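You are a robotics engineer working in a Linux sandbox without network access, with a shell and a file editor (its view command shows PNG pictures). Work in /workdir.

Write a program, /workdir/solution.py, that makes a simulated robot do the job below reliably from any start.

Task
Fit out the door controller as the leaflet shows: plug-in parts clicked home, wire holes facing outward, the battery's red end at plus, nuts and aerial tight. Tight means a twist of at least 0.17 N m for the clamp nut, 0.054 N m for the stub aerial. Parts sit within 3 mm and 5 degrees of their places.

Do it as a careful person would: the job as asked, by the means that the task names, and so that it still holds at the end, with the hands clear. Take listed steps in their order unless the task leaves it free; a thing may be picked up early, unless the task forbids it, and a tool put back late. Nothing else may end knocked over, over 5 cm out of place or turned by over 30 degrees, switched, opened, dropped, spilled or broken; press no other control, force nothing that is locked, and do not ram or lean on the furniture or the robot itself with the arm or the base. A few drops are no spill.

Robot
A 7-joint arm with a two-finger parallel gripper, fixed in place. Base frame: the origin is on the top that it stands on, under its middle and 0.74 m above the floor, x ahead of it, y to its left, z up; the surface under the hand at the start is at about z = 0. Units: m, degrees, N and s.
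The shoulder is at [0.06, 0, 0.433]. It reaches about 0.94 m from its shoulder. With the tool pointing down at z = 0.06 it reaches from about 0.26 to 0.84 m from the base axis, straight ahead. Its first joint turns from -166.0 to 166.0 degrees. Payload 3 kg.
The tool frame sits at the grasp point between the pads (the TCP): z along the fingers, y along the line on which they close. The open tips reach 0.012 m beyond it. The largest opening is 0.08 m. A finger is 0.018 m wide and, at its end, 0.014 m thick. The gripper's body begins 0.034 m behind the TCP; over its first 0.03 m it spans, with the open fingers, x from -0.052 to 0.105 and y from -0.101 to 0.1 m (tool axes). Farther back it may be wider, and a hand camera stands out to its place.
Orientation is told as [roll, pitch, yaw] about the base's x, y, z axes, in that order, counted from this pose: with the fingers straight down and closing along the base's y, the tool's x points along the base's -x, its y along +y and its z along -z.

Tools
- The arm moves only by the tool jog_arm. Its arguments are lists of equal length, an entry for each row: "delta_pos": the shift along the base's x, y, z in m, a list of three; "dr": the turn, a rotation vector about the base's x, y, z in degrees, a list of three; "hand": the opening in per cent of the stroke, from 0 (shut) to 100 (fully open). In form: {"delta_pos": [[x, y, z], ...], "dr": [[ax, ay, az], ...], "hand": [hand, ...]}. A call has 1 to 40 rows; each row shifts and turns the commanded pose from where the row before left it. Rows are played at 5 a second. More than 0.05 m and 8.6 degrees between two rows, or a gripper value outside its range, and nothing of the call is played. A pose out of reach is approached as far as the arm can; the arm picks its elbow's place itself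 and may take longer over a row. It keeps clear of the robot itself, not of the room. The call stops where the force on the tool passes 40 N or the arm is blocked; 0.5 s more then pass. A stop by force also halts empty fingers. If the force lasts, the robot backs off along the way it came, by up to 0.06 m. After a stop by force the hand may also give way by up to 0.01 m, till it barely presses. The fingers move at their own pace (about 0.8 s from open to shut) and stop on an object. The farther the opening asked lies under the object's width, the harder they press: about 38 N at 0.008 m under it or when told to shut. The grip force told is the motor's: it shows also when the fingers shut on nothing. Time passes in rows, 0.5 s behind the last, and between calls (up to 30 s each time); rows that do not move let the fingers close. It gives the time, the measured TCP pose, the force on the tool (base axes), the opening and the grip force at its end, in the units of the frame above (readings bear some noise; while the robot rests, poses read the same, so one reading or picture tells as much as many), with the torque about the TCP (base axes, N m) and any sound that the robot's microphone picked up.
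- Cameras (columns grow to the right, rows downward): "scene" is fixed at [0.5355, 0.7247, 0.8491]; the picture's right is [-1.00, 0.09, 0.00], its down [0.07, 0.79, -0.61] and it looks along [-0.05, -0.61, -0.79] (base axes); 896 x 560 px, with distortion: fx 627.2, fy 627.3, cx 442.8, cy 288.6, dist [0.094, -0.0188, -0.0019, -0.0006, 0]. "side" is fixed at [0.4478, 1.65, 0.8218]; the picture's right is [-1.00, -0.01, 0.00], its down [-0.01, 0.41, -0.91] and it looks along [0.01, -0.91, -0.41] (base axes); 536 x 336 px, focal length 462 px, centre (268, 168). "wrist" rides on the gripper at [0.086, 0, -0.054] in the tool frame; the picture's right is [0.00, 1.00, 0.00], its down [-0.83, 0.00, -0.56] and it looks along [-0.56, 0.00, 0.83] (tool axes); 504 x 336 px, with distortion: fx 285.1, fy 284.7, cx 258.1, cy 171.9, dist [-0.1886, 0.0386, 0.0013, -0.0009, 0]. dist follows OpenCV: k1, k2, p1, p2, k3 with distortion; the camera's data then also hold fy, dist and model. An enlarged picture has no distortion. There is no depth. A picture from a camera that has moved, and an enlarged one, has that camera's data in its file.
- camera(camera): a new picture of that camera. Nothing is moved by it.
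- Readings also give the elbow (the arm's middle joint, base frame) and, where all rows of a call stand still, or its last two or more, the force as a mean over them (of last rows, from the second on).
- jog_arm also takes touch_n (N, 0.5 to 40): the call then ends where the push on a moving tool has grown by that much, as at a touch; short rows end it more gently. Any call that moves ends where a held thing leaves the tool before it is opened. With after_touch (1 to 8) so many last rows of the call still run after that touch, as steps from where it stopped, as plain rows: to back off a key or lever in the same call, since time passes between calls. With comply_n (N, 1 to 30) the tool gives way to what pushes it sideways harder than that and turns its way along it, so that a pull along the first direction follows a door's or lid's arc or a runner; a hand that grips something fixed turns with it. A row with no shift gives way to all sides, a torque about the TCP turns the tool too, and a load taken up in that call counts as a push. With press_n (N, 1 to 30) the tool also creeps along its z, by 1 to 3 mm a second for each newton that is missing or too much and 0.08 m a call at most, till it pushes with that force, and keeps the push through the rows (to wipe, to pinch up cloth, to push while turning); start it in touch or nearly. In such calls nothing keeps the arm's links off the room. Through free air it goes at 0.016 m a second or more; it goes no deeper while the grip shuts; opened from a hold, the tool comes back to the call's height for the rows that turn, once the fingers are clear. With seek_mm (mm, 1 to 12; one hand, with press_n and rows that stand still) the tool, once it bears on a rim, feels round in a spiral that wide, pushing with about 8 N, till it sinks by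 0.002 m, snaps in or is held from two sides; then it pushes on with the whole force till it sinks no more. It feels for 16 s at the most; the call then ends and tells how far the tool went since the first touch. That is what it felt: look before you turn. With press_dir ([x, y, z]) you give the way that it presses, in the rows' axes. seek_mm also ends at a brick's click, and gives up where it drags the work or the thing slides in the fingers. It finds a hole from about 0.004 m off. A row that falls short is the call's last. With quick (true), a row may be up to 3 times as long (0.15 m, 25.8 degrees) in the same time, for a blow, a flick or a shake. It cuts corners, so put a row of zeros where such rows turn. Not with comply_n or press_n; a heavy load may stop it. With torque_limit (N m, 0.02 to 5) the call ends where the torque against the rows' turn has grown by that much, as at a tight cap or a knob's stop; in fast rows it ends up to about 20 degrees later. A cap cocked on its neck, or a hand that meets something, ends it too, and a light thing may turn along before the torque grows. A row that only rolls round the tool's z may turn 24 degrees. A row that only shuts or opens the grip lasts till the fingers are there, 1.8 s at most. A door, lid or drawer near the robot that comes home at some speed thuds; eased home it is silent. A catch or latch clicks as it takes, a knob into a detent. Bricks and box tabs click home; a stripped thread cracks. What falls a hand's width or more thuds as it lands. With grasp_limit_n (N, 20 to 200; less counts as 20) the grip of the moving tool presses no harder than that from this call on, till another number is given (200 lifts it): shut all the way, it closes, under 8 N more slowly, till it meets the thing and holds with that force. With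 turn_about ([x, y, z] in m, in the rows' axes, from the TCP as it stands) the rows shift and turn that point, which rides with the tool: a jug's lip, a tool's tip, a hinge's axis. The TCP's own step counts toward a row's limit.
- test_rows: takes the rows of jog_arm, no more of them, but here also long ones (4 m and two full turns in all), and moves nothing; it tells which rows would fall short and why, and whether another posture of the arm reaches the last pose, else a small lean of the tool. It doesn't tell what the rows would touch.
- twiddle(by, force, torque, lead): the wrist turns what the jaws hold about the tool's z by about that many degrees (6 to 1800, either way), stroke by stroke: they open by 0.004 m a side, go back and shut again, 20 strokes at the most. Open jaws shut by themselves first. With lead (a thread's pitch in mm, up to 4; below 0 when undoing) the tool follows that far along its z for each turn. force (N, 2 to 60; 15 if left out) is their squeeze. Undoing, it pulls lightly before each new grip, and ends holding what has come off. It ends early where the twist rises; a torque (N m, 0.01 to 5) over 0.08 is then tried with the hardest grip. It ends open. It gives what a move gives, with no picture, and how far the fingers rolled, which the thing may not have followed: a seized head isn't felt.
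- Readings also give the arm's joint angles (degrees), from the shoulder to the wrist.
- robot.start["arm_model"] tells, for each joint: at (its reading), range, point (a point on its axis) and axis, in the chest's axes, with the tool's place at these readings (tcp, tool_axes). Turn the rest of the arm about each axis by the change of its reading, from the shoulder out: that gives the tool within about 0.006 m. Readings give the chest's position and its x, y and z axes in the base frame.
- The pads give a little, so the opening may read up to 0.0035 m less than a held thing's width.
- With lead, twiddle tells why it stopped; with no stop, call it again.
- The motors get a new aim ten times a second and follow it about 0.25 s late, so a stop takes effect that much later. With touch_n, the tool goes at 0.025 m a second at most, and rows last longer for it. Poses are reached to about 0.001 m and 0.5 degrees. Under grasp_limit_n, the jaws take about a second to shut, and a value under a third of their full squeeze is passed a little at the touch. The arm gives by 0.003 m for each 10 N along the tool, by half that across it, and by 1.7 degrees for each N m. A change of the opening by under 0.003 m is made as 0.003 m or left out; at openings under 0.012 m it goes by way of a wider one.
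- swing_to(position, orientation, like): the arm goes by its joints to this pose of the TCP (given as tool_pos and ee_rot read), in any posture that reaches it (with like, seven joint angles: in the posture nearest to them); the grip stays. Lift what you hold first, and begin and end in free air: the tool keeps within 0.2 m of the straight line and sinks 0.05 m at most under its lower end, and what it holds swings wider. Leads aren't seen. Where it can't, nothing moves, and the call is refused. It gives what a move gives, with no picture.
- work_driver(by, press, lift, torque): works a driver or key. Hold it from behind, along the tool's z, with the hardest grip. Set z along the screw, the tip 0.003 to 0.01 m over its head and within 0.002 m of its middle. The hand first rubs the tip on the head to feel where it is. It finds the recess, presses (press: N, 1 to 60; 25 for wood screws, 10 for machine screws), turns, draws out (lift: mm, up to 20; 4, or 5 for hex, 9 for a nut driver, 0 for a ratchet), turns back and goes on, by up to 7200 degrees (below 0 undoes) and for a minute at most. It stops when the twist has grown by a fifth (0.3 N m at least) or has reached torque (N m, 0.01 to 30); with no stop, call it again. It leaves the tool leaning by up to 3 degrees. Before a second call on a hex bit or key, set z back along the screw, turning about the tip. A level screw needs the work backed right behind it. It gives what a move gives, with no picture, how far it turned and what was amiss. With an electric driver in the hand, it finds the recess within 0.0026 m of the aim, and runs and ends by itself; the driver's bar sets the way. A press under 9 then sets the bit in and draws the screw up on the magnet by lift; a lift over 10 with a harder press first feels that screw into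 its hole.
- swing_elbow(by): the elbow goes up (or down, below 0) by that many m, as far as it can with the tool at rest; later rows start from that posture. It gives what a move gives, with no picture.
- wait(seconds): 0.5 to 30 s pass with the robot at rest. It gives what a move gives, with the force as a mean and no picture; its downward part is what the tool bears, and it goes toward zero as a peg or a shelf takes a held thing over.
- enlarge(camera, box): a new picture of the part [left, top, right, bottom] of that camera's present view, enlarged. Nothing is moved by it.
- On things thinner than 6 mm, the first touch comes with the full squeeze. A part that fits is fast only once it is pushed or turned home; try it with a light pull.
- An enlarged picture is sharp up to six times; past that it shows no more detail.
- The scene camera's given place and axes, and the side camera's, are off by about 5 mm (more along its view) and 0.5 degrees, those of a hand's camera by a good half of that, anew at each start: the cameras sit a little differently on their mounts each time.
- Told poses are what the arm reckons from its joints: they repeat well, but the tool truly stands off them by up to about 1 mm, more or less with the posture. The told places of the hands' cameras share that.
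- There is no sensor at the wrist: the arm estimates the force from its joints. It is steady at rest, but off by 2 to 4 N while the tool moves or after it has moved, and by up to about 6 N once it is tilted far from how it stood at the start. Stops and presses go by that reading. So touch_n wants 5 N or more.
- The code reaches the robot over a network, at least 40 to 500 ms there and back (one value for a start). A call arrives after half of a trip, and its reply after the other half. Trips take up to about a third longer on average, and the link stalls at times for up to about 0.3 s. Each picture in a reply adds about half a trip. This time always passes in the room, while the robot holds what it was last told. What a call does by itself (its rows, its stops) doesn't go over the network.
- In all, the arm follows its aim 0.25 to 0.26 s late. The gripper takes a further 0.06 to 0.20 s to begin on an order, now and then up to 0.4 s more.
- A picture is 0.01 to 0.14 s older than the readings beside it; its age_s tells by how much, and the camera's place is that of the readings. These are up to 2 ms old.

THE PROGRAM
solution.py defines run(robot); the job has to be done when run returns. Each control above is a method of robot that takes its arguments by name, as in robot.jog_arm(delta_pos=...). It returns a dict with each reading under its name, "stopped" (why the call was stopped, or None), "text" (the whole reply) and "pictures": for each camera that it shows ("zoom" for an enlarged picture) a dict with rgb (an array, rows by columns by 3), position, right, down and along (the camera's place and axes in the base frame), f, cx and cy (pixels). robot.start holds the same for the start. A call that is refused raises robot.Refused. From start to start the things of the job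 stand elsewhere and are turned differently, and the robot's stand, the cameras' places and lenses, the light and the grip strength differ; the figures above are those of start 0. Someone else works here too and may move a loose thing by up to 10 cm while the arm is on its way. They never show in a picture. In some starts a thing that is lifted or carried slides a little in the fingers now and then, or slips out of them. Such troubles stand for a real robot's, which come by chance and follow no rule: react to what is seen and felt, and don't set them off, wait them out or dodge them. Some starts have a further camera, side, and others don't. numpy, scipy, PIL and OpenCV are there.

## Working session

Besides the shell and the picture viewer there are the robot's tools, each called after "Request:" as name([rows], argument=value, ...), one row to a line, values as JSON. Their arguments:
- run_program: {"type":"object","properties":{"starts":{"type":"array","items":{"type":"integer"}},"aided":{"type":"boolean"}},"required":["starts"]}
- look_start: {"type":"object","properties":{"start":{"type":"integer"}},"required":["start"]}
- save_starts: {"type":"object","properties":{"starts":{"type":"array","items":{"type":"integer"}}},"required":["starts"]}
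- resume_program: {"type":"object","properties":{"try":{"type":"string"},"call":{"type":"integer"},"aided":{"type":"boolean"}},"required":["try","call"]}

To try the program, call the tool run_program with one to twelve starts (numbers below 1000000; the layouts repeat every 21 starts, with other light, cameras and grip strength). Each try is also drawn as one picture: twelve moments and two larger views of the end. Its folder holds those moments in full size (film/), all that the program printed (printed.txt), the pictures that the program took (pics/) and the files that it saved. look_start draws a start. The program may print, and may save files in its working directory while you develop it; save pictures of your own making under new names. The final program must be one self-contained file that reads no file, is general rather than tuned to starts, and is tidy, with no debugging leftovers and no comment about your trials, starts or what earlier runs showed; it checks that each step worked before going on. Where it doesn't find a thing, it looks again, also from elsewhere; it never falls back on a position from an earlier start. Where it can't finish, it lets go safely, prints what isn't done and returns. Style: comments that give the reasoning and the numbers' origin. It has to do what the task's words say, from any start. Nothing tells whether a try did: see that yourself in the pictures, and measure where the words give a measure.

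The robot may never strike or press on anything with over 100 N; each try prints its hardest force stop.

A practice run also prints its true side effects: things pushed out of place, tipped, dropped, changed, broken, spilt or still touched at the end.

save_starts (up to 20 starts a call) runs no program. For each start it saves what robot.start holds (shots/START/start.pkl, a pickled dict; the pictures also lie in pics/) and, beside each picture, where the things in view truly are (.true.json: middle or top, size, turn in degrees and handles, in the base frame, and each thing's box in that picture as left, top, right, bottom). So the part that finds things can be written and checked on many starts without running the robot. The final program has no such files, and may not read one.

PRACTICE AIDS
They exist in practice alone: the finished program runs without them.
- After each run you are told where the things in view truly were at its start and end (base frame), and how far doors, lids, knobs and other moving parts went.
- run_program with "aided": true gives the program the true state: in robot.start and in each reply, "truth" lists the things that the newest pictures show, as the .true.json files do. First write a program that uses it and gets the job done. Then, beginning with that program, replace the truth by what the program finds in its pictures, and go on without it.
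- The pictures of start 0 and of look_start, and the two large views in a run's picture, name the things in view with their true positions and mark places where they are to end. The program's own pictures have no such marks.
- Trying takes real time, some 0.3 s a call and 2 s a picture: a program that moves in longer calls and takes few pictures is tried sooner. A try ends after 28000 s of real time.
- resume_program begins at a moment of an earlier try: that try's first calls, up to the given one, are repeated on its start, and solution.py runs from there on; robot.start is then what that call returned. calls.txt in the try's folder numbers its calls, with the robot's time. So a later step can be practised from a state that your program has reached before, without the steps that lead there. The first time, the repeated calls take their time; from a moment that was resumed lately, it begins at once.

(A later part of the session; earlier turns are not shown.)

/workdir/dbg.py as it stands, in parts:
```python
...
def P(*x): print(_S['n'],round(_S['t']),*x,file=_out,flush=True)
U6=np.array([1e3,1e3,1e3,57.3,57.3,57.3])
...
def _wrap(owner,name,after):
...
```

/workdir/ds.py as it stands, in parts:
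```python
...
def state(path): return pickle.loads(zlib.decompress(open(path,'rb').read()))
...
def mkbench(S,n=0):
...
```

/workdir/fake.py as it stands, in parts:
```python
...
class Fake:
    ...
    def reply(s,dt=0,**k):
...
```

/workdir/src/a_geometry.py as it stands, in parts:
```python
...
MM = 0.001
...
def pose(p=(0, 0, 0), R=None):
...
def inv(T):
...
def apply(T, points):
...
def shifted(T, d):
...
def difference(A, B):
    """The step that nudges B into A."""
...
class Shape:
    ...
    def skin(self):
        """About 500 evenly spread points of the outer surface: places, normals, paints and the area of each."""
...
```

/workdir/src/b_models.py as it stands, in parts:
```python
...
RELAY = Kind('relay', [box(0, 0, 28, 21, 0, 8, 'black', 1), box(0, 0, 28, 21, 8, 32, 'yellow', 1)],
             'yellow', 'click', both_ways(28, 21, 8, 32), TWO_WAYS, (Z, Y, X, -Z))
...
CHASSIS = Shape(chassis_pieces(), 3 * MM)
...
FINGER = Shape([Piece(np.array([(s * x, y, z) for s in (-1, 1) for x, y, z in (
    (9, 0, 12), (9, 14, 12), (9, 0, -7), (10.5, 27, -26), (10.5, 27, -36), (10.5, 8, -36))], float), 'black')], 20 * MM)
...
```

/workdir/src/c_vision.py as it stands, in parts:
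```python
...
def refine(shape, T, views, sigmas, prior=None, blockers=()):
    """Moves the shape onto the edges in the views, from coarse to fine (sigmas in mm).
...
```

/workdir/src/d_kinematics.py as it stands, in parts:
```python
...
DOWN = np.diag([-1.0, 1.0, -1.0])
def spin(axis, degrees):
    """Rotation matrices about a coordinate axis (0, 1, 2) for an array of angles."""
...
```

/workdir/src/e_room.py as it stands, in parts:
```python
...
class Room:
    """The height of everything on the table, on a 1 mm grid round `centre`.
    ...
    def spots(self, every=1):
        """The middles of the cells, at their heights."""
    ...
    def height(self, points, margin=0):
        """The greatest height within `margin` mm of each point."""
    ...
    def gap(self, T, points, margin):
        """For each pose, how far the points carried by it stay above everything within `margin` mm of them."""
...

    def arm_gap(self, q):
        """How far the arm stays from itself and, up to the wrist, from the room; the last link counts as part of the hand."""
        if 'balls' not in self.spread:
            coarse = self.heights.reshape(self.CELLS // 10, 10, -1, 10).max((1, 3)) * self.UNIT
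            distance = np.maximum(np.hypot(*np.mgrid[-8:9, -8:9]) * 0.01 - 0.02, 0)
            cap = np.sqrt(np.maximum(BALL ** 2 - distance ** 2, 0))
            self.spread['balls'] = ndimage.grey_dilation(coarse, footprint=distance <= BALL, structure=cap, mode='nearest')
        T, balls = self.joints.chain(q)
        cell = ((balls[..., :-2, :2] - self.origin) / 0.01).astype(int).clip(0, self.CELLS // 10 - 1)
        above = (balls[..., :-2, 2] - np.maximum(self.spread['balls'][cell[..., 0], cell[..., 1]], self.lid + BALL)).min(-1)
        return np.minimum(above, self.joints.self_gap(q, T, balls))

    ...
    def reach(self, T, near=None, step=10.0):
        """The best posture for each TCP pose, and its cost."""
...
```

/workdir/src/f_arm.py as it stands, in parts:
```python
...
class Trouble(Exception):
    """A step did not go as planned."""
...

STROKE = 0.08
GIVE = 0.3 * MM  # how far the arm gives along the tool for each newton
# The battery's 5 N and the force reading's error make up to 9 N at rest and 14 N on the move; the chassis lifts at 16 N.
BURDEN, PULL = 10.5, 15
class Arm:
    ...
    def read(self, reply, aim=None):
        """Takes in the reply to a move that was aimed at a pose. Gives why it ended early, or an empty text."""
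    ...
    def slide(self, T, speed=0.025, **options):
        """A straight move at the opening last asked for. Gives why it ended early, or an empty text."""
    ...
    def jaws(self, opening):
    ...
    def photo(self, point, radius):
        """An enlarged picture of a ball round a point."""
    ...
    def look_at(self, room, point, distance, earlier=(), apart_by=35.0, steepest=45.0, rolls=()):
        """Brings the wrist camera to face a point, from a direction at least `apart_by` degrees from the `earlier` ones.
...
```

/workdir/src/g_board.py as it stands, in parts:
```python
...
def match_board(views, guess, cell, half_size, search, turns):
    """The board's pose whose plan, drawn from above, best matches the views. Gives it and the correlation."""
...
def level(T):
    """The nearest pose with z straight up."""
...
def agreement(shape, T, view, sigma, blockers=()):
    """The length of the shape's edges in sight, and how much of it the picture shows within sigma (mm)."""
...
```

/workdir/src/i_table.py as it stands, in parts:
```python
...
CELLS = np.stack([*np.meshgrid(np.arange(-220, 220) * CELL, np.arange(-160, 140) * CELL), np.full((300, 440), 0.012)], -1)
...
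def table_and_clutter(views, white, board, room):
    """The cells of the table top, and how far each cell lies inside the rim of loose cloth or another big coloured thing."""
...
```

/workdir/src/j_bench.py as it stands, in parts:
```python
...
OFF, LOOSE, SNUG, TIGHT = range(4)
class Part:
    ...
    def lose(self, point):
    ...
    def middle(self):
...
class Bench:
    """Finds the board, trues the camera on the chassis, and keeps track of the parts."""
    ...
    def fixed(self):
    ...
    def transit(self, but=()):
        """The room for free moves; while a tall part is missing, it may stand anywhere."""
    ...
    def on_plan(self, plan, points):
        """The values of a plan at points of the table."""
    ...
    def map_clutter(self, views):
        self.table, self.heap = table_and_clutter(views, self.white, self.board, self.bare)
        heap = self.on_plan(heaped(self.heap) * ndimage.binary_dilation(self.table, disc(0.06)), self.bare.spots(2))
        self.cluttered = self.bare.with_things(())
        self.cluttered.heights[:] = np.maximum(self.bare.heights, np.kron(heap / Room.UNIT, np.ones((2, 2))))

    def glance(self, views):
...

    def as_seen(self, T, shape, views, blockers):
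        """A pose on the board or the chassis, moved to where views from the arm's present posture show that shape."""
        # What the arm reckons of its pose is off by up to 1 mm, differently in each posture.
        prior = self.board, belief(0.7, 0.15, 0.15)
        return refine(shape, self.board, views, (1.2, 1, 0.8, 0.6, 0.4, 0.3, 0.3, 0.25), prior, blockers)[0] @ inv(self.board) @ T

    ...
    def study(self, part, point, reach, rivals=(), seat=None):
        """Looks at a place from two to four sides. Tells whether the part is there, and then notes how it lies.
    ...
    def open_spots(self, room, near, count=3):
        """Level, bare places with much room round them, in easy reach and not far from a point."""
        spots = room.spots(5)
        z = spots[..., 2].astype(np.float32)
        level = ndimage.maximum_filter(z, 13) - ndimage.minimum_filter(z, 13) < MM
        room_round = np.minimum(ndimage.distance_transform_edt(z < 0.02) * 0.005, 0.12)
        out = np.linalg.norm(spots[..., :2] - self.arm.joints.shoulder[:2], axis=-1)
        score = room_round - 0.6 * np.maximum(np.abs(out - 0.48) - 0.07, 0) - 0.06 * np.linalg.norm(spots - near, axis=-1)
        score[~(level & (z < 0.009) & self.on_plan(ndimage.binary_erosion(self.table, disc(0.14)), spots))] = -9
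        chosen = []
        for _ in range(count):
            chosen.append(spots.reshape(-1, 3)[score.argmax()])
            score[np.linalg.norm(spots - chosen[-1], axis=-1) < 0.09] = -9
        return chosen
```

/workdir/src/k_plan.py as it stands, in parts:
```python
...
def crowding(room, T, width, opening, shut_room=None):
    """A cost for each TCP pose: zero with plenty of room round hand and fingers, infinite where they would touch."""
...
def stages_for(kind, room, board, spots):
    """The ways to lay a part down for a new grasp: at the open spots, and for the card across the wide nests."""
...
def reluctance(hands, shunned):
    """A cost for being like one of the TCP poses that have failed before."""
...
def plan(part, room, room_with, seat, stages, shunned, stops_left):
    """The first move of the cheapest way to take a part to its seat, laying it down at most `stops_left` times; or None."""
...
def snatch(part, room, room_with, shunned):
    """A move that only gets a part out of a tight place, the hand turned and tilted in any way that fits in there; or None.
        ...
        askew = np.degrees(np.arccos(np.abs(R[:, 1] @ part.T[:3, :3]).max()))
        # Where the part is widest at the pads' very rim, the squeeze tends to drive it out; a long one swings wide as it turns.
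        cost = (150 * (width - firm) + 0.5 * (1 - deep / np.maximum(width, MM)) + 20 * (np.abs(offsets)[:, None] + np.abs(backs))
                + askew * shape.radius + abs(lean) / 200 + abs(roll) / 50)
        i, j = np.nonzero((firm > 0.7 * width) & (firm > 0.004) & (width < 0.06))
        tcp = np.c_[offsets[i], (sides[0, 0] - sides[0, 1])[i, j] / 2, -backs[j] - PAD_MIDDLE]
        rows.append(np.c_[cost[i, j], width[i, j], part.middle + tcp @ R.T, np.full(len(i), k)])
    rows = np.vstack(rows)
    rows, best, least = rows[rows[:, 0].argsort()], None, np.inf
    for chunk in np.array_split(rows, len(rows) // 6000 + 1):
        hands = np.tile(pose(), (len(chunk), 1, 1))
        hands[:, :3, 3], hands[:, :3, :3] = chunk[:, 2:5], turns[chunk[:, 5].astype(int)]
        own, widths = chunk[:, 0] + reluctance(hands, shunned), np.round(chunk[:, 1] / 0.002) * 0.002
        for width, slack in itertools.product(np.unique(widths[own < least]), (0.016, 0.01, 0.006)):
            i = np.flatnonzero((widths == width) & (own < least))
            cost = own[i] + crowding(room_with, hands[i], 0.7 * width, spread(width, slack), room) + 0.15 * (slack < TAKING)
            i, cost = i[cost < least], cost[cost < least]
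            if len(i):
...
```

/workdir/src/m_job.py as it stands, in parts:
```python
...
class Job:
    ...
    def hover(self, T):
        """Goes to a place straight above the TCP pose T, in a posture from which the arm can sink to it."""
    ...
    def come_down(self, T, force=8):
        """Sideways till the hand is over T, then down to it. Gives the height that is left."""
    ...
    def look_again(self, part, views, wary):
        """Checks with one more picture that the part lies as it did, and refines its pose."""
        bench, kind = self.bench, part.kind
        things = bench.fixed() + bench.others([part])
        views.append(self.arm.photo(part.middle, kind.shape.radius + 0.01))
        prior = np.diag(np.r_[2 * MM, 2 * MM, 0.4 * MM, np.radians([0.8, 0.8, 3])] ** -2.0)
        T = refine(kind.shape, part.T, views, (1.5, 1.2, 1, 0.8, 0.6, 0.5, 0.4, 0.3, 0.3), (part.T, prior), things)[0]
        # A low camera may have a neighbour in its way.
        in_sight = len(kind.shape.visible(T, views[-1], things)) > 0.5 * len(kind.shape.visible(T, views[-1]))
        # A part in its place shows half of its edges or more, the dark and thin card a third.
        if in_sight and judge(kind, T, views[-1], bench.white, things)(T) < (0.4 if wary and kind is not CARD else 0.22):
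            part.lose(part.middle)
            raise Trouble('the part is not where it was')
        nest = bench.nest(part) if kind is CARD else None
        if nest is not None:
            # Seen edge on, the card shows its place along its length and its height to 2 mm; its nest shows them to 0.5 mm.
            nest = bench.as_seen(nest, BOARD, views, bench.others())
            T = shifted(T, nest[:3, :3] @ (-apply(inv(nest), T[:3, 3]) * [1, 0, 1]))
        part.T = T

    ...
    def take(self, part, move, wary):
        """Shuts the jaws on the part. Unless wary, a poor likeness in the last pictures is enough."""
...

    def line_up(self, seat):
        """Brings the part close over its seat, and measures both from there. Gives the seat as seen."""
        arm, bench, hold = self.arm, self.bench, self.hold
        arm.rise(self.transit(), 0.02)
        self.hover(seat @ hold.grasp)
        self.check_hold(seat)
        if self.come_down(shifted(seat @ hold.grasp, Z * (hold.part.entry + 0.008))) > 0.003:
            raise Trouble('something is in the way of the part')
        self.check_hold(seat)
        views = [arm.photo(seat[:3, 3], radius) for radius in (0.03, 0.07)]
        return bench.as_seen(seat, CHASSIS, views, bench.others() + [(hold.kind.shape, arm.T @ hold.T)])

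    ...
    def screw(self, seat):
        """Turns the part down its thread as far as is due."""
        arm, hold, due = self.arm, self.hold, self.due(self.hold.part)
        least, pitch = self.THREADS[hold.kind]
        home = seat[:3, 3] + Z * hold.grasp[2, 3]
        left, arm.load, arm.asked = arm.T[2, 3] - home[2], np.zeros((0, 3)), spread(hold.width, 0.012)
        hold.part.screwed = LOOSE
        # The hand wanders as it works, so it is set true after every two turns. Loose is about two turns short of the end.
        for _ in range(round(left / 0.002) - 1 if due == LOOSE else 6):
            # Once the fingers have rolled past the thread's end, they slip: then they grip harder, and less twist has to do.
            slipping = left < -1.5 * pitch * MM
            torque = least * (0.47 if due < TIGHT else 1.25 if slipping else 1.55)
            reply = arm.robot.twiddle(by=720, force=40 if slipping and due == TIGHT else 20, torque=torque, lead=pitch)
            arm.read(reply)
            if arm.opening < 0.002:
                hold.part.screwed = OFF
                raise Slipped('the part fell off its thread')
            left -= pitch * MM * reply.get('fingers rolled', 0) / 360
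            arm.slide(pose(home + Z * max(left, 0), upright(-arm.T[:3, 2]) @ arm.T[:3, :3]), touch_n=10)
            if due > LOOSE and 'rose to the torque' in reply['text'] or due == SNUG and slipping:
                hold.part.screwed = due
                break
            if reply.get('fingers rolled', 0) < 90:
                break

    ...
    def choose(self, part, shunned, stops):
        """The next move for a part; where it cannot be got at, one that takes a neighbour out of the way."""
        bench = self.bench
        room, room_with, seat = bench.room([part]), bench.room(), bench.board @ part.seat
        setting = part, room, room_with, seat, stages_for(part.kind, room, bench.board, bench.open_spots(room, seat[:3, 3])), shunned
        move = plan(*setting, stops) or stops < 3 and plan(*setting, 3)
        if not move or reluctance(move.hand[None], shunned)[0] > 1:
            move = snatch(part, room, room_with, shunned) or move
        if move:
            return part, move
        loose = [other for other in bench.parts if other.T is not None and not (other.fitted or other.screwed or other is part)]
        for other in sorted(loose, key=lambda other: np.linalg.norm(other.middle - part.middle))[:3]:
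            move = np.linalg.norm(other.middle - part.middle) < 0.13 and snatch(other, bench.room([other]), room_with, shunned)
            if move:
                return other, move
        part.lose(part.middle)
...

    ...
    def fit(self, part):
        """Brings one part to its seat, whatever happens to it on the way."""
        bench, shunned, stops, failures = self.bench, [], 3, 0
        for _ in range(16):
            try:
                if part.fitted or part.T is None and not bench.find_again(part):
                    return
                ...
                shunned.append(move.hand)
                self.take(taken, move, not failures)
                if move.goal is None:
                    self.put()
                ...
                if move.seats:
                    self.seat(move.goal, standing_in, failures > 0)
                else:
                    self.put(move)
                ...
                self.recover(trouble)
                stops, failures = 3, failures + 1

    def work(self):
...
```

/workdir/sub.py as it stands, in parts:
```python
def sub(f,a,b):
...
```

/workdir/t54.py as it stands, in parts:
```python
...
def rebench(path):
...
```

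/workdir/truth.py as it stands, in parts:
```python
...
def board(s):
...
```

```bash
cd /workdir && ./snap.sh fix4b && cat sub.py && sed -n 100,135p src/c_vision.py && sed -n 1,18p src/a_geometry.py && sed -n 55,80p src/a_geometry.py && sed -n 126,190p src/a_geometry.py
```

```text
bak/30_023318_fix4b
def sub(f,a,b):
    f='/workdir/src/'+f if not f.startswith('/') else f
    s=open(f).read();assert s.count(a)==1,(f,s.count(a),a);open(f,'w').write(s.replace(a,b))
    pull = np.c_[normal, -(normal * c[:, :2]).sum(1) / c[:, 2]] * (view.f / scale / c[:, 2:]) @ view.T[:3, :3].T
    return found / scale, offset / scale, np.c_[pull, np.cross(points - T[:3, 3], pull)], length / scale


def evidence(shape, T, view, index, sigma):
    """The normal equations that one view gives for a nudge of T (sigma in mm)."""
    if len(index) < 4:
        return np.zeros((6, 6)), np.zeros(6)
    found, offset, J, length = match(shape, T, view, index, sigma * MM)
    # Each 4 mm of edge counts as one measurement that is good to sigma.
    weighted = J.T * np.minimum(found, 1.5 * length) / (4 * MM) / (sigma * MM) ** 2
    return weighted @ J, weighted @ offset


def belief(shift, tilt, yaw):
    """The information matrix of a pose known to `shift` mm, `tilt` degrees out of level and `yaw` degrees."""
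    return np.diag(np.r_[np.full(3, shift * MM), np.radians([tilt, tilt, yaw])] ** -2.0)


def refine(shape, T, views, sigmas, prior=None, blockers=()):
    """Moves the shape onto the edges in the views, from coarse to fine (sigmas in mm).

    prior is (pose, information matrix). Gives the pose and the information that the views hold on it.
    """
    info, seen_at, sight = np.zeros((6, 6)), None, None
    lever = np.repeat([1, shape.radius], 3)
    for sigma in sigmas:
        if seen_at is None or np.abs(difference(T, seen_at) * lever).max() > 1.2 * MM:
            sight, seen_at = [shape.visible(T, view, blockers) for view in views], T
        sums = [evidence(shape, T, view, index, sigma) for view, index in zip(views, sight)]
        info, pull = sum(s[0] for s in sums), sum(s[1] for s in sums)
        A = info + np.diag(lever / (4 * sigma * MM)) ** 2
        if prior is not None:
            A, pull = A + prior[1], pull + prior[1] @ difference(prior[0], T)
        T = nudged(T, np.linalg.solve(A, pull))
    return T, info
import collections
import functools
import itertools

import cv2
import numpy as np
from scipy import ndimage
from scipy.sparse.csgraph import dijkstra
from scipy.spatial import ConvexHull, cKDTree
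from scipy.spatial.transform import Rotation

MM = 0.001
X, Y, Z = np.eye(3)


# ---------------------------------------------------------------- poses (4 x 4, metres)

def turn(axis, degrees):
    """The step that nudges B into A."""
    return np.r_[A[:3, 3] - B[:3, 3], Rotation.from_matrix(A[:3, :3] @ B[:3, :3].T).as_rotvec()]


def apart(A, B):
    """Distance (m) and angle (degrees) between two poses."""
    d = difference(A, B)
    return np.linalg.norm(d[:3]), np.degrees(np.linalg.norm(d[3:]))


def unit(v):
    return v / np.maximum(np.linalg.norm(v, axis=-1, keepdims=True), 1e-12)


# ---------------------------------------------------------------- shapes made of convex pieces

# Each paint's red, green and blue as the camera shows them from above, relative to the kit board's.
COLOURS = {'board': (1, 1, 1), 'mat': (0.53, 0.71, 0.63), 'pcb': (0.3, 0.55, 0.36), 'dark': (0.42, 0.43, 0.47),
           'black': (0.29, 0.29, 0.3), 'steel': (0.82, 0.85, 0.88), 'tin': (1.08, 1.1, 1.17), 'white': (1.2, 1.2, 1.23),
           'grey': (0.76, 0.78, 0.84), 'red': (0.97, 0.33, 0.35), 'purple': (0.57, 0.4, 0.8), 'blue': (0.37, 0.56, 1.05),
           'navy': (0.28, 0.36, 0.65), 'green': (0.42, 0.88, 0.54), 'orange': (1.19, 0.63, 0.34), 'yellow': (1.2, 1.0, 0.3),
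           'brass': (0.93, 0.73, 0.25)}
PAINTS = list(COLOURS)
CORNERS = np.array(list(itertools.product((-1.0, 1.0), repeat=3)))


class Shape:
    """Pieces with their edges cut into short strokes that a picture's edges can be matched to."""

    def __init__(self, pieces, stroke=2.0 * MM):
        self.pieces = pieces
        self.corners = np.vstack([p.corners for p in pieces])
        self.low, self.high = self.corners.min(0), self.corners.max(0)
        self.middle, self.size = (self.low + self.high) / 2, self.high - self.low
        self.radius = np.linalg.norm(self.corners - self.middle, axis=1).max()
        self.centres = np.array([(p.low + p.high) / 2 for p in pieces])
        self.radii = np.array([np.linalg.norm(p.high - p.low) / 2 for p in pieces])
        edges = np.vstack([p.edges for p in pieces])
        length = np.linalg.norm(edges[:, 1] - edges[:, 0], axis=1)
        count = np.where(length < 0.5 * MM, 0, np.ceil(length / stroke)).astype(int)
        edge = np.repeat(np.arange(len(edges)), count)
        share = (np.concatenate([np.arange(n) for n in count]) + 0.5) / count[edge]
        span = edges[edge, 1] - edges[edge, 0]
        self.points = edges[edge, 0] + share[:, None] * span
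        self.strokes = span / count[edge, None]
        self.sides = np.vstack([p.sides for p in pieces])[edge]
        # Between the facets of a round piece there is no edge to see, except on its outline.
        self.sharp = (self.sides[:, 0] * self.sides[:, 1]).sum(1) < 0.85

    def skin(self):
        """About 500 evenly spread points of the outer surface: places, normals, paints and the area of each."""
        rng = np.random.default_rng(0)
        triangles, normals = np.vstack([p.triangles for p in self.pieces]), np.vstack([p.normals for p in self.pieces])
        owner = np.concatenate([np.full(len(p.normals), k) for k, p in enumerate(self.pieces)])
        area = np.linalg.norm(np.cross(triangles[:, 1] - triangles[:, 0], triangles[:, 2] - triangles[:, 0]), axis=1) / 2
        i = np.searchsorted(np.cumsum(area), (np.arange(700) + 0.5) / 700 * area.sum())
        points = np.einsum('nk,nkc->nc', rng.dirichlet([1, 1, 1], len(i)), triangles[i])
        outer = np.all([p.depth(points + 0.02 * MM * normals[i]) < 0 for p in self.pieces], 0)
        paints = np.array([PAINTS.index(p.paint) for p in self.pieces])[owner[i]]
        return points[outer], normals[i][outer], paints[outer], area.sum() / 700

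    def hides(self, points, eye):
        """Which points have one of the pieces between them and the eye."""
        out = np.zeros(len(points), bool)
        ray, far = unit(eye - points), np.linalg.norm(eye - points, axis=1, keepdims=True)
        # Only rays that pass through the ball round a piece need the exact test.
        along = self.centres @ ray.T - (points * ray).sum(1)
        squared = (self.centres ** 2).sum(1)[:, None] - 2 * self.centres @ points.T + (points ** 2).sum(1)
        close = squared - np.maximum(along, 0) ** 2 < self.radii[:, None] ** 2
        for k in np.flatnonzero(close.any(1)):
            i, planes = np.flatnonzero(close[k] & ~out), self.pieces[k].planes
            rate = ray[i] @ planes[:, :3].T + 1e-12
            t = -(points[i] @ planes[:, :3].T + planes[:, 3] + 0.03 * MM) / rate
            out[i] = np.where(rate < 0, t, 0).max(1).clip(0) < np.minimum(np.where(rate > 0, t, 9), far[i]).min(1)
        return out

    def unhidden(self, points, i, T, view, blockers):
        """Those of the indices i whose points, on this shape at T, the view shows."""
        i = i[view.shows(apply(T, points[i]))]
        for shape, U in ((self, T), *blockers, *view.blockers):
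            i = i[~shape.hides(apply(inv(U) @ T, points[i]), apply(inv(U), view.eye))]
        return i

    def visible(self, T, view, blockers=()):
        """Indices of the strokes in sight."""
        facing = np.einsum('nkc,nc->nk', self.sides, unit(apply(inv(T), view.eye) - self.points)) > 0.02
        return self.unhidden(self.points, np.flatnonzero((facing[:, 0] != facing[:, 1]) | (facing[:, 0] & self.sharp)), T, view, blockers)


def pocket(x, y, inner_x, inner_y, wall, z0, z1, lead, paint):
```

```bash
cd /workdir && cat > tmp/ed1.py <<'EOF'
import sys; sys.path.insert(0,'/workdir')
from sub import sub
sub('e_room.py','''    def arm_gap(self, q):''','''    def ease(self, points):
        """How well a part could be handled at each point: the room round it, up to 0.12 m, less a toll for being near or far."""
        room_round = ndimage.distance_transform_edt(self.heights[::5, ::5] * self.UNIT < 0.02) * 0.005
        cell = ((points[..., :2] - self.origin) / 0.005).astype(int).clip(0, self.CELLS // 5 - 1)
        out = np.linalg.norm(points[..., :2] - self.joints.shoulder[:2], axis=-1)
        return np.minimum(room_round[cell[..., 0], cell[..., 1]], 0.12) - 0.6 * np.maximum(np.abs(out - 0.48) - 0.07, 0)

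    def arm_gap(self, q):''')
sub('j_bench.py','''        room_round = np.minimum(ndimage.distance_transform_edt(z < 0.02) * 0.005, 0.12)
        out = np.linalg.norm(spots[..., :2] - self.arm.joints.shoulder[:2], axis=-1)
        score = room_round - 0.6 * np.maximum(np.abs(out - 0.48) - 0.07, 0) - 0.06 * np.linalg.norm(spots - near, axis=-1)
''','''        score = room.ease(spots) - 0.06 * np.linalg.norm(spots - near, axis=-1)
''')
sub('j_bench.py','''        self.table, self.heap = table_and_clutter(views, self.white, self.board, self.bare)
        heap = self.on_plan(''','''        self.table, self.heap = table_and_clutter(views, self.white, self.board, self.bare)
        self.furnish()

    def furnish(self):
        heap = self.on_plan(''')
sub('j_bench.py','''    def as_seen(self, T, shape, views, blockers):''','''    def check_board(self):
        """Looks whether the board, which lies loose, has been pushed, and if so follows it with all that is on it."""
        arm, old, room = self.arm, self.board, self.transit()
        # The studs, with their nuts 0.09 m high, may now stand anywhere.
        middle, room.lid = apply(old, [0, 0, 0.02]), max(room.lid, 0.09)
        if not (arm.look_at(room, middle, 0.36, steepest=20) or arm.look_at(room, middle, 0.36)):
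            return
        view, flat = arm.photo(middle, 0.15), np.diag([0.01, 0.01, MM, 0.001, 0.001, 0.05]) ** 2
        aboard = [part for part in self.parts if part.T is not None and self.bare.height(part.middle) > 0]

        def settled(guess):
            things = [(part.kind.shape, guess @ inv(old) @ part.T) for part in aboard]
            T = refine(CHASSIS, guess, [view], (2, 2, 1.4, 1.4, 1, 1, 0.7, 0.5), (guess, np.linalg.inv(flat)), things)[0]
            length, shown = agreement(CHASSIS, T, view, 0.5, things)
            return shown / max(length, MM), level(shifted(T, Z * (old - T)[2, 3]))

        guess = match_board([view], old, 1.5 * MM, (0.15, 0.09), 0.11, np.arange(-12, 12.1, 0.5))[0]
        (near, here), (far, there) = settled(old), settled(guess)
        share, new = (far, there) if far > near + 0.1 else (near, here)
        # The arm's own error alone makes up to 1.5 mm at the chassis' corners.
        if share > 0.4 and np.linalg.norm(apply(new, CHASSIS.corners) - apply(old, CHASSIS.corners), axis=1).max() > 0.0025:
            for part in aboard:
                part.T = new @ inv(old) @ part.T
            self.table, self.heap = (self.on_plan(plan, apply(new, CELLS)) for plan in (self.table, self.heap))
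            self.board = new
            self.bare = Room(arm.joints, new[:3, 3], self.fixed())
            self.furnish()

    def as_seen(self, T, shape, views, blockers):''')
sub('k_plan.py','''    rows, best, least = rows[rows[:, 0].argsort()], None, np.inf
''','''    # Dearer moves than this need a poor hold and a strained arm together.
    rows, best, least = rows[rows[:, 0].argsort()], None, 2.5
''')
open('/workdir/src/k_plan.py','a').write('''

# hand is the TCP pose at which one finger's tip touches the part's top, and way the shift that draws it along from there.
Drag = collections.namedtuple('Drag', 'hand opening way')


def drag(part, room, room_with, on_table, shunned):
    """A way to draw a part that cannot be gripped 60 mm further into the open; or None. on_table tells that of points."""
    shape, shares = part.kind.shape, np.linspace(0, 1, 7)
    corners = apply(part.T, shape.corners)
    top = np.r_[corners[corners[:, 2] > corners[:, 2].max() - 1.5 * MM, :2].mean(0), corners[:, 2].max()]
    ways = 0.06 * spin(2, np.arange(0, 360, 20)) @ X
    gain = room.ease(top + ways) - room.ease(top)
    rows = []
    for opening, side, yaw, lean, roll in itertools.product((0, STROKE), (1, -1), range(0, 360, 10), (0, 15, 30, 45, -15), (0, 10, -10, 20, -20)):
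        R = spin(2, yaw) @ spin(1, lean) @ spin(0, roll) @ DOWN
        finger = (FINGER.corners + Y * opening / 2) * [1, side, 1] @ R.T
        rows.append((pose(top - finger[finger[:, 2] < finger[:, 2].min() + MM].mean(0), R), opening, abs(lean) / 100 + abs(roll) / 50))
    hands, openings, own = (np.array(column) for column in zip(*rows))

    def cost(scene, i, shift):
        T = pose(shift + 2 * MM * Z) @ hands[i]
        total = np.where(openings[i] > 0, crowding(scene, T, STROKE, STROKE), crowding(scene, T, 0, 0))
        total[np.isfinite(total)] += room.reach(T[np.isfinite(total)])[1]
        return total

    own += cost(room_with, slice(None), 0 * Z) + reluctance(hands, shunned)
    for k in np.argsort(-gain)[:(gain > 0).sum()]:
        path = np.array([shifted(part.T, ways[k] * share) for share in shares])
        if on_table(top + ways[k]) and room.gap(path[1:], shape.skin[0], 2).min() > -1.5 * MM:
            i = np.argsort(own)[:60]
            total = own[i] + np.max([cost(room, i, ways[k] * share) for share in shares[1:]], 0)
            if np.isfinite(total.min()):
                return Drag(hands[i[total.argmin()]], openings[i[total.argmin()]], ways[k])
    return None
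''')
sub('m_job.py','''    def line_up(self, seat):''','''    def draw(self, part, move):
        """Draws a part along under one finger's tip, and looks where it has got to."""
        arm = self.arm
        arm.jaws(move.opening)
        self.hover(move.hand)
        self.look_again(part, [], False)
        part.lose(part.middle)
        if abs(self.come_down(shifted(move.hand, -Z * 0.003), 6) - 0.003) > 0.0025:
            raise Trouble('the finger did not meet the part')
        # 2 mm deeper than the touch, the finger presses with about 7 N.
        arm.slide(shifted(arm.aim, -Z * 0.002))
        start = arm.aim
        arm.slide(shifted(start, move.way), 0.02, touch_n=PULL)
        part.lose(part.last + (arm.aim - start)[:3, 3])
        arm.slide(shifted(arm.aim, Z * 0.01))
        self.bench.study(part, part.last, 0.02)

    def line_up(self, seat):''')
sub('m_job.py','''            move = snatch(part, room, room_with, shunned) or move
''','''            on_table = functools.partial(bench.on_plan, bench.table)
            move = snatch(part, room, room_with, shunned) or drag(part, room, room_with, on_table, shunned) or move
''')
sub('m_job.py','''        part.lose(part.middle)
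        raise Trouble('there is no way to take the part')''','''        part.lose(part.middle)
        raise Stuck('there is no way to take the part')''')
sub('f_arm.py','''STROKE = 0.08
''','''class Stuck(Trouble):
    """No move is known that would help."""


STROKE = 0.08
''')
sub('m_job.py','''        bench, shunned, stops, failures = self.bench, [], 3, 0
        for _ in range(16):
            try:
                if part.fitted or''','''        bench, shunned, stops, troubles, shaken = self.bench, [], 3, [], False
        for _ in range(16):
            try:
                if shaken:
                    shaken = False
                    bench.check_board()
                if part.fitted or''')
sub('m_job.py','''                self.take(taken, move, not failures)
''','''                if isinstance(move, Drag):
                    self.draw(part, move)
                    shunned, stops = [], 3
                    continue
                self.take(taken, move, not troubles)
''')
sub('m_job.py','''                    self.seat(move.goal, standing_in, failures > 0)
''','''                    self.seat(move.goal, standing_in, bool(troubles))
                    shaken = part.screwed > OFF
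''')
sub('m_job.py','''                stops, failures = 3, failures + 1
''','''                stops, shaken = 3, True
                troubles.append(trouble)
                # A part that was misread may be read rightly at the next look, but hardly at the fourth.
                if sum(isinstance(earlier, Stuck) for earlier in troubles) == 3:
                    return
''')
sub('m_job.py','''            left -= pitch * MM * reply.get('fingers rolled', 0) / 360
''','''            # It wanders by up to 3.5 mm with the board at rest.
            if np.hypot(*(arm.T[:2, 3] - home[:2])) > 0.0045:
                raise Trouble('the hand has wandered off, perhaps with the board')
            left -= pitch * MM * reply.get('fingers rolled', 0) / 360
''')
EOF
python3 tmp/ed1.py && cat >> dbg.py <<'EOF'
_wrap(_G,'drag',lambda r,dt,p,*a:P('DRAG',r and (r.hand[:3,3]*1e3,Rotation.from_matrix(r.hand[:3,:3]@DOWN).as_euler('xyz',degrees=True),r.opening,r.way*1e3),round(dt,1)))
_wrap(Job,'draw',None)
_cb=Bench.check_board
def _f2(b):
    o=b.board;t=time.process_time();_cb(b);P('CHECK_BOARD',(difference(b.board,o)*U6).round(1),round(time.process_time()-t,1))
Bench.check_board=_f2
def _a(r,dt,shape,*a):
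    if shape is CHASSIS: P('   agree',round(r[1]/max(r[0],1e-3),2))
_wrap(_G,'agreement',_a)
EOF
cat > t59.py <<'EOF'
from t54 import *
for b in (mkbench(state('runs/018_start36/stock.pkz')), rebench('runs/014_start15/stock.pkz')):
    p=[p for p in b.parts if p.kind is RELAY and p.middle[1]<-.5][0]
    for _ in range(3):
        room,rw,seat=b.room([p]),b.room(),b.board@p.seat
        t=time.time();m=plan(p,room,rw,seat,stages_for(p.kind,room,b.board,b.open_spots(room,seat[:3,3])),[],3);print('plan',m and (lean(m.hand),room.reach(m.hand[None])[1]),time.time()-t)
        t=time.time();m=snatch(p,room,rw,[]);print('snatch',m and lean(m.hand),time.time()-t)
        t=time.time();m=drag(p,room,rw,functools.partial(b.on_plan,b.table),[]);print('drag',m and (m.hand[:3,3],p.middle,m.opening,m.way,lean(m.hand),m.hand[2,1],room.reach(m.hand[None])),time.time()-t)
        if not m: break
        p.T=shifted(p.T,m.way)
EOF
export OMP_NUM_THREADS=1; cat dv.py | head -20; python3 t59.py
```

```text
"dev helpers: load the sources, views from logs, overlays"
import glob,pickle,os,time
for _f in sorted(glob.glob('/workdir/src/*.py')): exec(compile(open(_f).read(),_f,'exec'))
from mont import mont
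def campose(pic):
    U,_,V=np.linalg.svd(np.array([pic['right'],pic['down'],pic['along']]).T); return pose(pic['position'],U@V)
def mkview(pic,corr=np.eye(4),off=0.5):
    return View(pic['rgb'],pic['f'],[pic['cx']-off,pic['cy']-off],campose(pic)@corr)
def overlay(view,items,k=2,edges=False,gamma=0.7,crop=None):
    im=(255*(view.rgb/255.)**gamma).astype(np.uint8)[:,:,::-1]
    im=cv2.resize(im,None,fx=k,fy=k,interpolation=cv2.INTER_CUBIC)
    f=lambda p:tuple(np.round(((p+0.5)*k-0.5)*16).astype(int).tolist())
    if edges:
        for p,w in zip(view.edges[0],view.edges[2]): cv2.circle(im,f(p),0,(0,int(255*w),255),-1,shift=4)
    for it in items:
        sh,T=it[:2]; i=sh.visible(T,view,it[2] if len(it)>2 else ())
        a=view.project(apply(T,sh.points[i]-sh.strokes[i]*.3));b=view.project(apply(T,sh.points[i]+sh.strokes[i]*.3))
        for p,q in zip(a,b): cv2.line(im,f(p),f(q),(255,0,255) if len(it)<4 else it[3],1,cv2.LINE_AA,4)
    if crop is not None:
        c=(view.project(crop[0])*k).astype(int); r=int(crop[1]*view.scale(crop[0])*k)
plan None 3.4755184650421143
snatch None 11.850968360900879
drag None 0.46116089820861816
plan None 1.2201869487762451
snatch None 10.328117609024048
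drag None 0.420543909072876
```

```bash
cd /workdir && cat > t60.py <<'EOF'
from t54 import *
b=mkbench(state('runs/018_start36/stock.pkz'))
part=[p for p in b.parts if p.kind is RELAY and p.middle[1]<-.5][0]
room,room_with=b.room([part]),b.room()
shape, shares = part.kind.shape, np.linspace(0, 1, 7)
corners = apply(part.T, shape.corners)
top = np.r_[corners[corners[:, 2] > corners[:, 2].max() - 1.5 * MM, :2].mean(0), corners[:, 2].max()]
print(top,part.T)
ways = 0.06 * spin(2, np.arange(0, 360, 20)) @ X
gain = room.ease(top + ways) - room.ease(top);print(gain)
for k in range(18):
    path = np.array([shifted(part.T, ways[k] * share) for share in shares]);print(k*20,b.on_plan(b.table,top+ways[k]),room.gap(path,shape.skin[0],2))
rows=[]
for opening, side, yaw, ln, roll in itertools.product((0, STROKE), (1, -1), range(0, 360, 10), (0, 15, 30, 45, -15), (0, 10, -10, 20, -20)):
        R = spin(2, yaw) @ spin(1, ln) @ spin(0, roll) @ DOWN
        finger = (FINGER.corners + Y * opening / 2) * [1, side, 1] @ R.T
        rows.append((pose(top - finger[finger[:, 2] < finger[:, 2].min() + MM].mean(0), R), opening, (side,yaw,ln,roll)))
hands, openings, own = (np.array(column) for column in zip(*rows))
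T=pose(2*MM*Z)@hands
c=np.where(openings > 0, crowding(room_with, T, STROKE, STROKE), crowding(room_with, T, 0, 0));i=np.flatnonzero(np.isfinite(c));print(len(i))
r=room.reach(T[i])[1]
for k in np.argsort(r+c[i])[:12]: print(openings[i[k]],own[i[k]],c[i[k]],r[k])
im=cv2.applyColorMap((room_with.heights/1500*255).clip(0,255).astype(np.uint8),cv2.COLORMAP_JET)
sp=room.spots(1);im[~b.on_plan(b.table,sp)]//=2
c=((top[:2]-room.origin)/MM).astype(int);cv2.circle(im,(c[1],c[0]),30,(255,255,255),1)
c=((room.joints.shoulder[:2]-room.origin)/MM).astype(int);cv2.circle(im,(c[1],c[0]),10,(255,255,255),3)
cv2.imwrite('v/m1.png',cv2.resize(im,(800,800)))
EOF
python3 t60.py
```

```text
[ 0.621 -0.571  0.021] [[ 0.062 -0.     0.998  0.609]
 [ 0.998 -0.    -0.062 -0.57 ]
 [ 0.     1.     0.     0.011]
 [ 0.     0.     0.     1.   ]]
[-0.025 -0.011 -0.001  0.023  0.03   0.019  0.005 -0.004 -0.008 -0.015 -0.026 -0.039 -0.041 -0.032 -0.02  -0.005 -0.006 -0.019]
0 True [0. 0. 0. 0. 0. 0. 0.]
20 True [0. 0. 0. 0. 0. 0. 0.]
40 True [0. 0. 0. 0. 0. 0. 0.]
60 True [0. 0. 0. 0. 0. 0. 0.]
80 True [0. 0. 0. 0. 0. 0. 0.]
100 True [0. 0. 0. 0. 0. 0. 0.]
120 True [ 0.     0.     0.     0.     0.    -0.085 -0.074]
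140 True [ 0.     0.     0.     0.    -0.12  -0.109 -0.098]
160 True [ 0.     0.     0.    -0.147 -0.142 -0.136 -0.132]
180 True [ 0.     0.     0.    -0.166 -0.167 -0.167 -0.168]
200 True [ 0.     0.     0.    -0.184 -0.191 -0.197 -0.205]
220 True [ 0.     0.     0.     0.    -0.211 -0.223 -0.236]
240 True [ 0.     0.     0.     0.     0.    -0.239 -0.257]
260 True [0. 0. 0. 0. 0. 0. 0.]
280 True [0. 0. 0. 0. 0. 0. 0.]
300 True [0. 0. 0. 0. 0. 0. 0.]
320 True [0. 0. 0. 0. 0. 0. 0.]
340 True [0. 0. 0. 0. 0. 0. 0.]
145
0.0 [ 1  0 45  0] 0.09933835413943194 inf
0.0 [  1   0  45 -10] 0.09933835413943232 inf
0.0 [  1   0  45 -20] 0.09933835413943194 inf
0.0 [ 1 10 45  0] 0.09933835413943194 inf
0.0 [  1  10  45 -10] 0.09933835413943232 inf
0.0 [  1  10  45 -20] 0.09940414414920379 inf
0.0 [ 1 20 45  0] 0.09933835413943194 inf
0.0 [  1  20  45 -10] 0.09933835413943232 inf
0.0 [ 1 30 45  0] 0.09933835413943194 inf
0.0 [  1  30  45 -10] 0.09933835413943232 inf
0.0 [ 1 40 45  0] 0.09933835413943194 inf
0.0 [  1  40  45 -10] 0.09933835413943232 inf
```

View /workdir/v/m1.png

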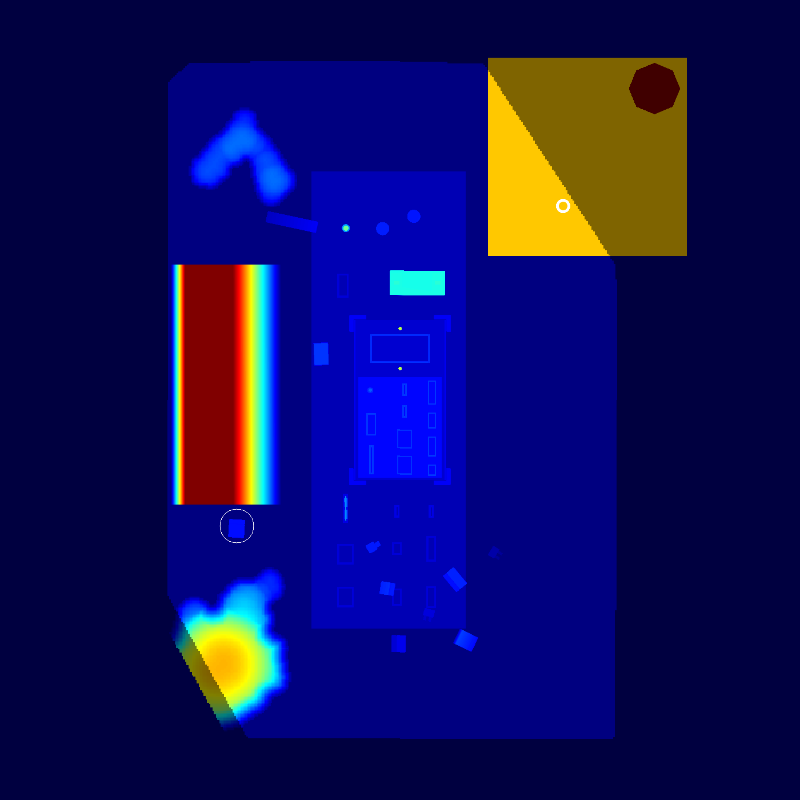

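```bash
cd /workdir && cat > t61.py <<'EOF'
from t54 import *
b=mkbench(state('runs/018_start36/stock.pkz'))
part=[p for p in b.parts if p.kind is RELAY and p.middle[1]<-.5][0]
room,room_with=b.room([part]),b.room()
shape=part.kind.shape
corners = apply(part.T, shape.corners)
top = np.r_[corners[corners[:, 2] > corners[:, 2].max() - 1.5 * MM, :2].mean(0), corners[:, 2].max()]
rows=[]
for opening, side, yaw, ln, roll in itertools.product((0, STROKE), (1, -1), range(0, 360, 5), range(-30,61,5), range(-45,46,5)):
        if opening==0 and side==-1: continue
        R = spin(2, yaw) @ spin(1, ln) @ spin(0, roll) @ DOWN
        finger = (FINGER.corners + Y * opening / 2) * [1, side, 1] @ R.T
        rows.append((pose(top - finger[finger[:, 2] < finger[:, 2].min() + MM].mean(0), R), opening, (side,yaw,ln,roll)))
hands, openings, own = (np.array(column) for column in zip(*rows))
for d in ([0,0,0],[0.008,0.006,0],[0,0.008,0]):
  T=pose(2*MM*Z+d)@hands
  c=np.where(openings > 0, crowding(room_with, T, STROKE, STROKE), crowding(room_with, T, 0, 0));i=np.flatnonzero(np.isfinite(c));print(d,len(i))
  q,r=room.reach(T[i]);print(np.isfinite(r).sum())
  for k in np.argsort(r+c[i])[:10]: print(openings[i[k]],own[i[k]],c[i[k]].round(2),r[k].round(2),q[k].round())
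print(b.arm.joints.low,b.arm.joints.high)
EOF
python3 t61.py; grep -a "PLAN.*relay\|TROUBLE" runs/018_start36/out.txt | head -8
```

```text
[0, 0, 0] 3147
14
0.0 [  1 350  10 -35] 0.16 0.12 [-41.  85.   1.  41. -47.  53.  -5.]
0.08 [ -1   0  10 -10] 0.1 0.21 [-37.  81.  -8.  46.  -7.  54. -35.]
0.08 [-1  0  5  0] 0.21 0.19 [-37.  82. -12.  43.  10.  59. -45.]
0.08 [ -1   0   5 -10] 0.23 0.2 [-39.  77.  -5.  55.  -8.  45. -35.]
0.08 [-1  0  0  5] 0.29 0.17 [-44.  81.   2.  44.   2.  59. -45.]
0.08 [ -1 355  10 -10] 0.1 0.38 [-45.  85.  10.  38. -28.  61. -25.]
0.08 [ -1   5  15 -10] 0.16 0.35 [-42.  85.   4.  39. -24.  62. -35.]
0.08 [-1  0  5  5] 0.1 0.68 [-41.  86.  -8.  33.   9.  68. -45.]
0.08 [-1  0 10 -5] 0.14 1.03 [-44.  88.   7.  31. -19.  66. -35.]
0.08 [  1 175 -10  10] 0.34 1.19 [ -45.   85.   10.   38.  -28.   61. -205.]
[0.008, 0.006, 0] 4249
85
0.08 [  1 345   0 -45] 0.11 0.02 [-41.  81.   1.  47. -61.  48.  15.]
0.0 [  1 345   0 -35] 0.11 0.02 [-38.  82.  -6.  47. -40.  43.   5.]
0.0 [  1 350   5 -35] 0.12 0.05 [-32.  82. -16.  51. -28.  41.  -5.]
0.08 [  1 345   5 -45] 0.1 0.07 [-33.  83. -17.  45. -38.  47.   5.]
0.0 [  1 345   5 -30] 0.1 0.12 [-39.  85.  -4.  40. -33.  51.  -5.]
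0.0 [  1 345   5 -35] 0.12 0.12 [-46.  85.  14.  42. -60.  55.   5.]
0.08 [ -1 350   0 -10] 0.1 0.15 [-51.  82.  19.  49. -36.  49. -15.]
0.0 [  1 340   0 -35] 0.11 0.14 [-35.  86. -11.  41. -31.  48.   5.]
0.08 [ -1 355  -5   5] 0.1 0.16 [-40.  80.  -5.  46.  15.  54. -45.]
0.08 [ -1 355   5 -10] 0.1 0.18 [-44.  79.   5.  50. -21.  50. -25.]
[0, 0.008, 0] 3729
113
0.0 [  1 350  10 -35] 0.13 0.02 [-37.  82.  -7.  46. -39.  49.  -5.]
0.0 [  1 350   5 -35] 0.12 0.03 [-46.  79.   9.  53. -59.  47.   5.]
0.08 [  1 350  10 -45] 0.1 0.07 [-46.  83.  13.  44. -73.  56.   5.]
0.0 [  1 355  10 -35] 0.16 0.01 [-40.  80.  -2.  51. -48.  46.  -5.]
0.08 [  1 350   5 -45] 0.14 0.07 [-31.  79. -20.  55. -39.  39.   5.]
0.08 [-1  0  0  5] 0.1 0.16 [-44.  78.   1.  49.   3.  56. -45.]
0.08 [-1  0  0  0] 0.1 0.16 [-40.  77.  -5.  53.   6.  50. -45.]
0.08 [-1  5  5  5] 0.1 0.17 [-46.  80.   7.  45.  -8.  62. -45.]
0.08 [ -1 355  10 -10] 0.1 0.18 [-43.  82.   5.  45. -23.  58. -25.]
0.08 [-1  0  5  0] 0.1 0.18 [-36.  79. -12.  48.  11.  57. -45.]
[-164.  -99. -164.    6. -164.  -33. -209.] [164.  99. 164. 174. 164. 179. 119.]
196 343 TROUBLE in look_again the part is not where it was
196 343 TROUBLE in take the part is not where it was
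214 371 TROUBLE in look_again the part is not where it was
214 371 TROUBLE in take the part is not where it was
280 487 TROUBLE in look_again the part is not where it was
280 487 TROUBLE in take the part is not where it was
563 954 PLAN relay up [0.01 0.96 0.26] width 28.0 36 at [ 0.   8.1 32.4] lean 30 (-45, 'SEAT') 1.2
584 992 TROUBLE in line_up the part has slid too far between the pads
```

```bash
cd /workdir && python3 - <<'EOF'
s=open('src/k_plan.py').read()
i=s.index('def drag(')
s=s[:i]+'''def drag(part, room, room_with, on_table, shunned):
    """A way to draw a part that cannot be gripped 60 mm further into the open; or None. on_table tells that of points."""
    shape, rows = part.kind.shape, []
    corners = apply(part.T, shape.corners)
    rim = corners[corners[:, 2] > corners[:, 2].max() - 1.5 * MM]
    top = np.r_[rim[:, :2].mean(0), rim[:, 2].max()]
    # The tip goes onto the top's middle, or half way from there to its rim.
    offsets = [0 * Z] + [(rim[(rim @ way).argmax()] - top) * [0.5, 0.5, 0] for way in spin(2, np.arange(45, 360, 90)) @ X]
    # Either finger of the open jaws reaches 47 mm further to one side than the shut jaws do.
    for (opening, side), yaw, lean, roll in itertools.product(((0, 1), (STROKE, 1), (STROKE, -1)), range(0, 360, 5),
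                                                              (0, 10, 25, 45, -15), (0, 10, -10, 35, -35)):
        R = spin(2, yaw) @ spin(1, lean) @ spin(0, roll) @ DOWN
        finger = (FINGER.corners + Y * opening / 2) * [1, side, 1] @ R.T
        tcp = top - finger[finger[:, 2] < finger[:, 2].min() + MM].mean(0)
        rows += [(pose(tcp + offset, R), opening, abs(lean) / 100 + abs(roll) / 70 + 30 * np.linalg.norm(offset)) for offset in offsets]
    hands, openings, own = (np.array(column) for column in zip(*rows))

    def cost(scene, i, shift):
        T, total = pose(shift + 2 * MM * Z) @ hands[i], np.zeros(len(i))
        for opening in (0, STROKE):
            total[openings[i] == opening] = crowding(scene, T[openings[i] == opening], opening, opening)
        for j in np.array_split(np.flatnonzero(np.isfinite(total)), 10):
            total[j] += room.reach(T[j])[1]
        return total

    own += cost(room_with, np.arange(len(hands)), 0 * Z) + reluctance(hands, shunned)
    best, ways = np.argsort(own)[:60], 0.06 * spin(2, np.arange(0, 360, 20)) @ X
    gain = room.ease(top + ways) - room.ease(top)
    for way in ways[np.argsort(-gain)[:(gain > 0).sum()]]:
        path = np.outer(np.arange(1, 7) / 6, way)
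        if on_table(top + way) and room.gap(np.array([shifted(part.T, d) for d in path]), shape.skin[0], 2).min() > -1.5 * MM:
            total = own[best] + np.max([cost(room, best, d) for d in path], 0)
            if np.isfinite(total.min()):
                return Drag(hands[best[total.argmin()]], openings[best[total.argmin()]], way)
    return None
'''
open('src/k_plan.py','w').write(s)
EOF
python3 t59.py
```

```text
plan None 3.0614335536956787
snatch None 11.800839900970459
drag (array([ 0.605, -0.518,  0.034]), array([ 0.625, -0.571,  0.011]), np.float64(0.08), array([0.01 , 0.059, 0.   ]), 10, np.float64(0.0), (array([[-39.046,  81.756,  -6.51 ,  42.745,  -0.741,  62.609, -45.   ]]), array([0.184]))) 1.1801557540893555
plan (-5, array([0.169])) 1.6544256210327148
snatch 5 5.0504233837127686
drag (array([ 0.598, -0.479,  0.033]), array([ 0.635, -0.512,  0.011]), np.float64(0.08), array([-0.03 ,  0.052,  0.   ]), 0, np.float64(0.0), (array([[-32.557,  67.676, -11.844,  73.078,  16.849,  40.922,  85.   ]]), array([0.021]))) 1.669023036956787
plan (10, array([0.194])) 1.3957219123840332
snatch 0 5.536721229553223
drag (array([ 0.555, -0.468,  0.033]), array([ 0.605, -0.46 ,  0.011]), np.float64(0.08), array([-0.06,  0.  ,  0.  ]), 0, np.float64(0.0), (array([[-41.8  ,  60.373,  -1.741,  86.764,   2.786,  32.906,  35.   ]]), array([0.]))) 3.6793484687805176
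plan None 1.200598955154419
snatch None 11.436401605606079
drag (array([ 0.605, -0.517,  0.034]), array([ 0.626, -0.571,  0.009]), np.float64(0.08), array([0.01 , 0.059, 0.   ]), 10, np.float64(0.0), (array([[-38.904,  82.031,  -6.716,  42.374,  -0.488,  62.723, -45.   ]]), array([0.191]))) 1.1701464653015137
plan (-6, array([0.169])) 1.6793200969696045
snatch 5 5.671447515487671
drag (array([ 0.599, -0.478,  0.032]), array([ 0.636, -0.512,  0.009]), np.float64(0.08), array([-0.03 ,  0.052,  0.   ]), 0, np.float64(0.0), (array([[-32.407,  67.839, -11.957,  72.932,  17.027,  40.939,  85.   ]]), array([0.021]))) 2.378857135772705
plan (9, array([0.19])) 1.6218953132629395
snatch 0 5.165457248687744
drag (array([ 0.556, -0.467,  0.032]), array([ 0.606, -0.46 ,  0.009]), np.float64(0.08), array([-0.06,  0.  ,  0.  ]), 0, np.float64(0.0), (array([[-41.644,  60.506,  -1.824,  86.657,   2.926,  32.883,  35.   ]]), array([0.]))) 3.9677116870880127
```

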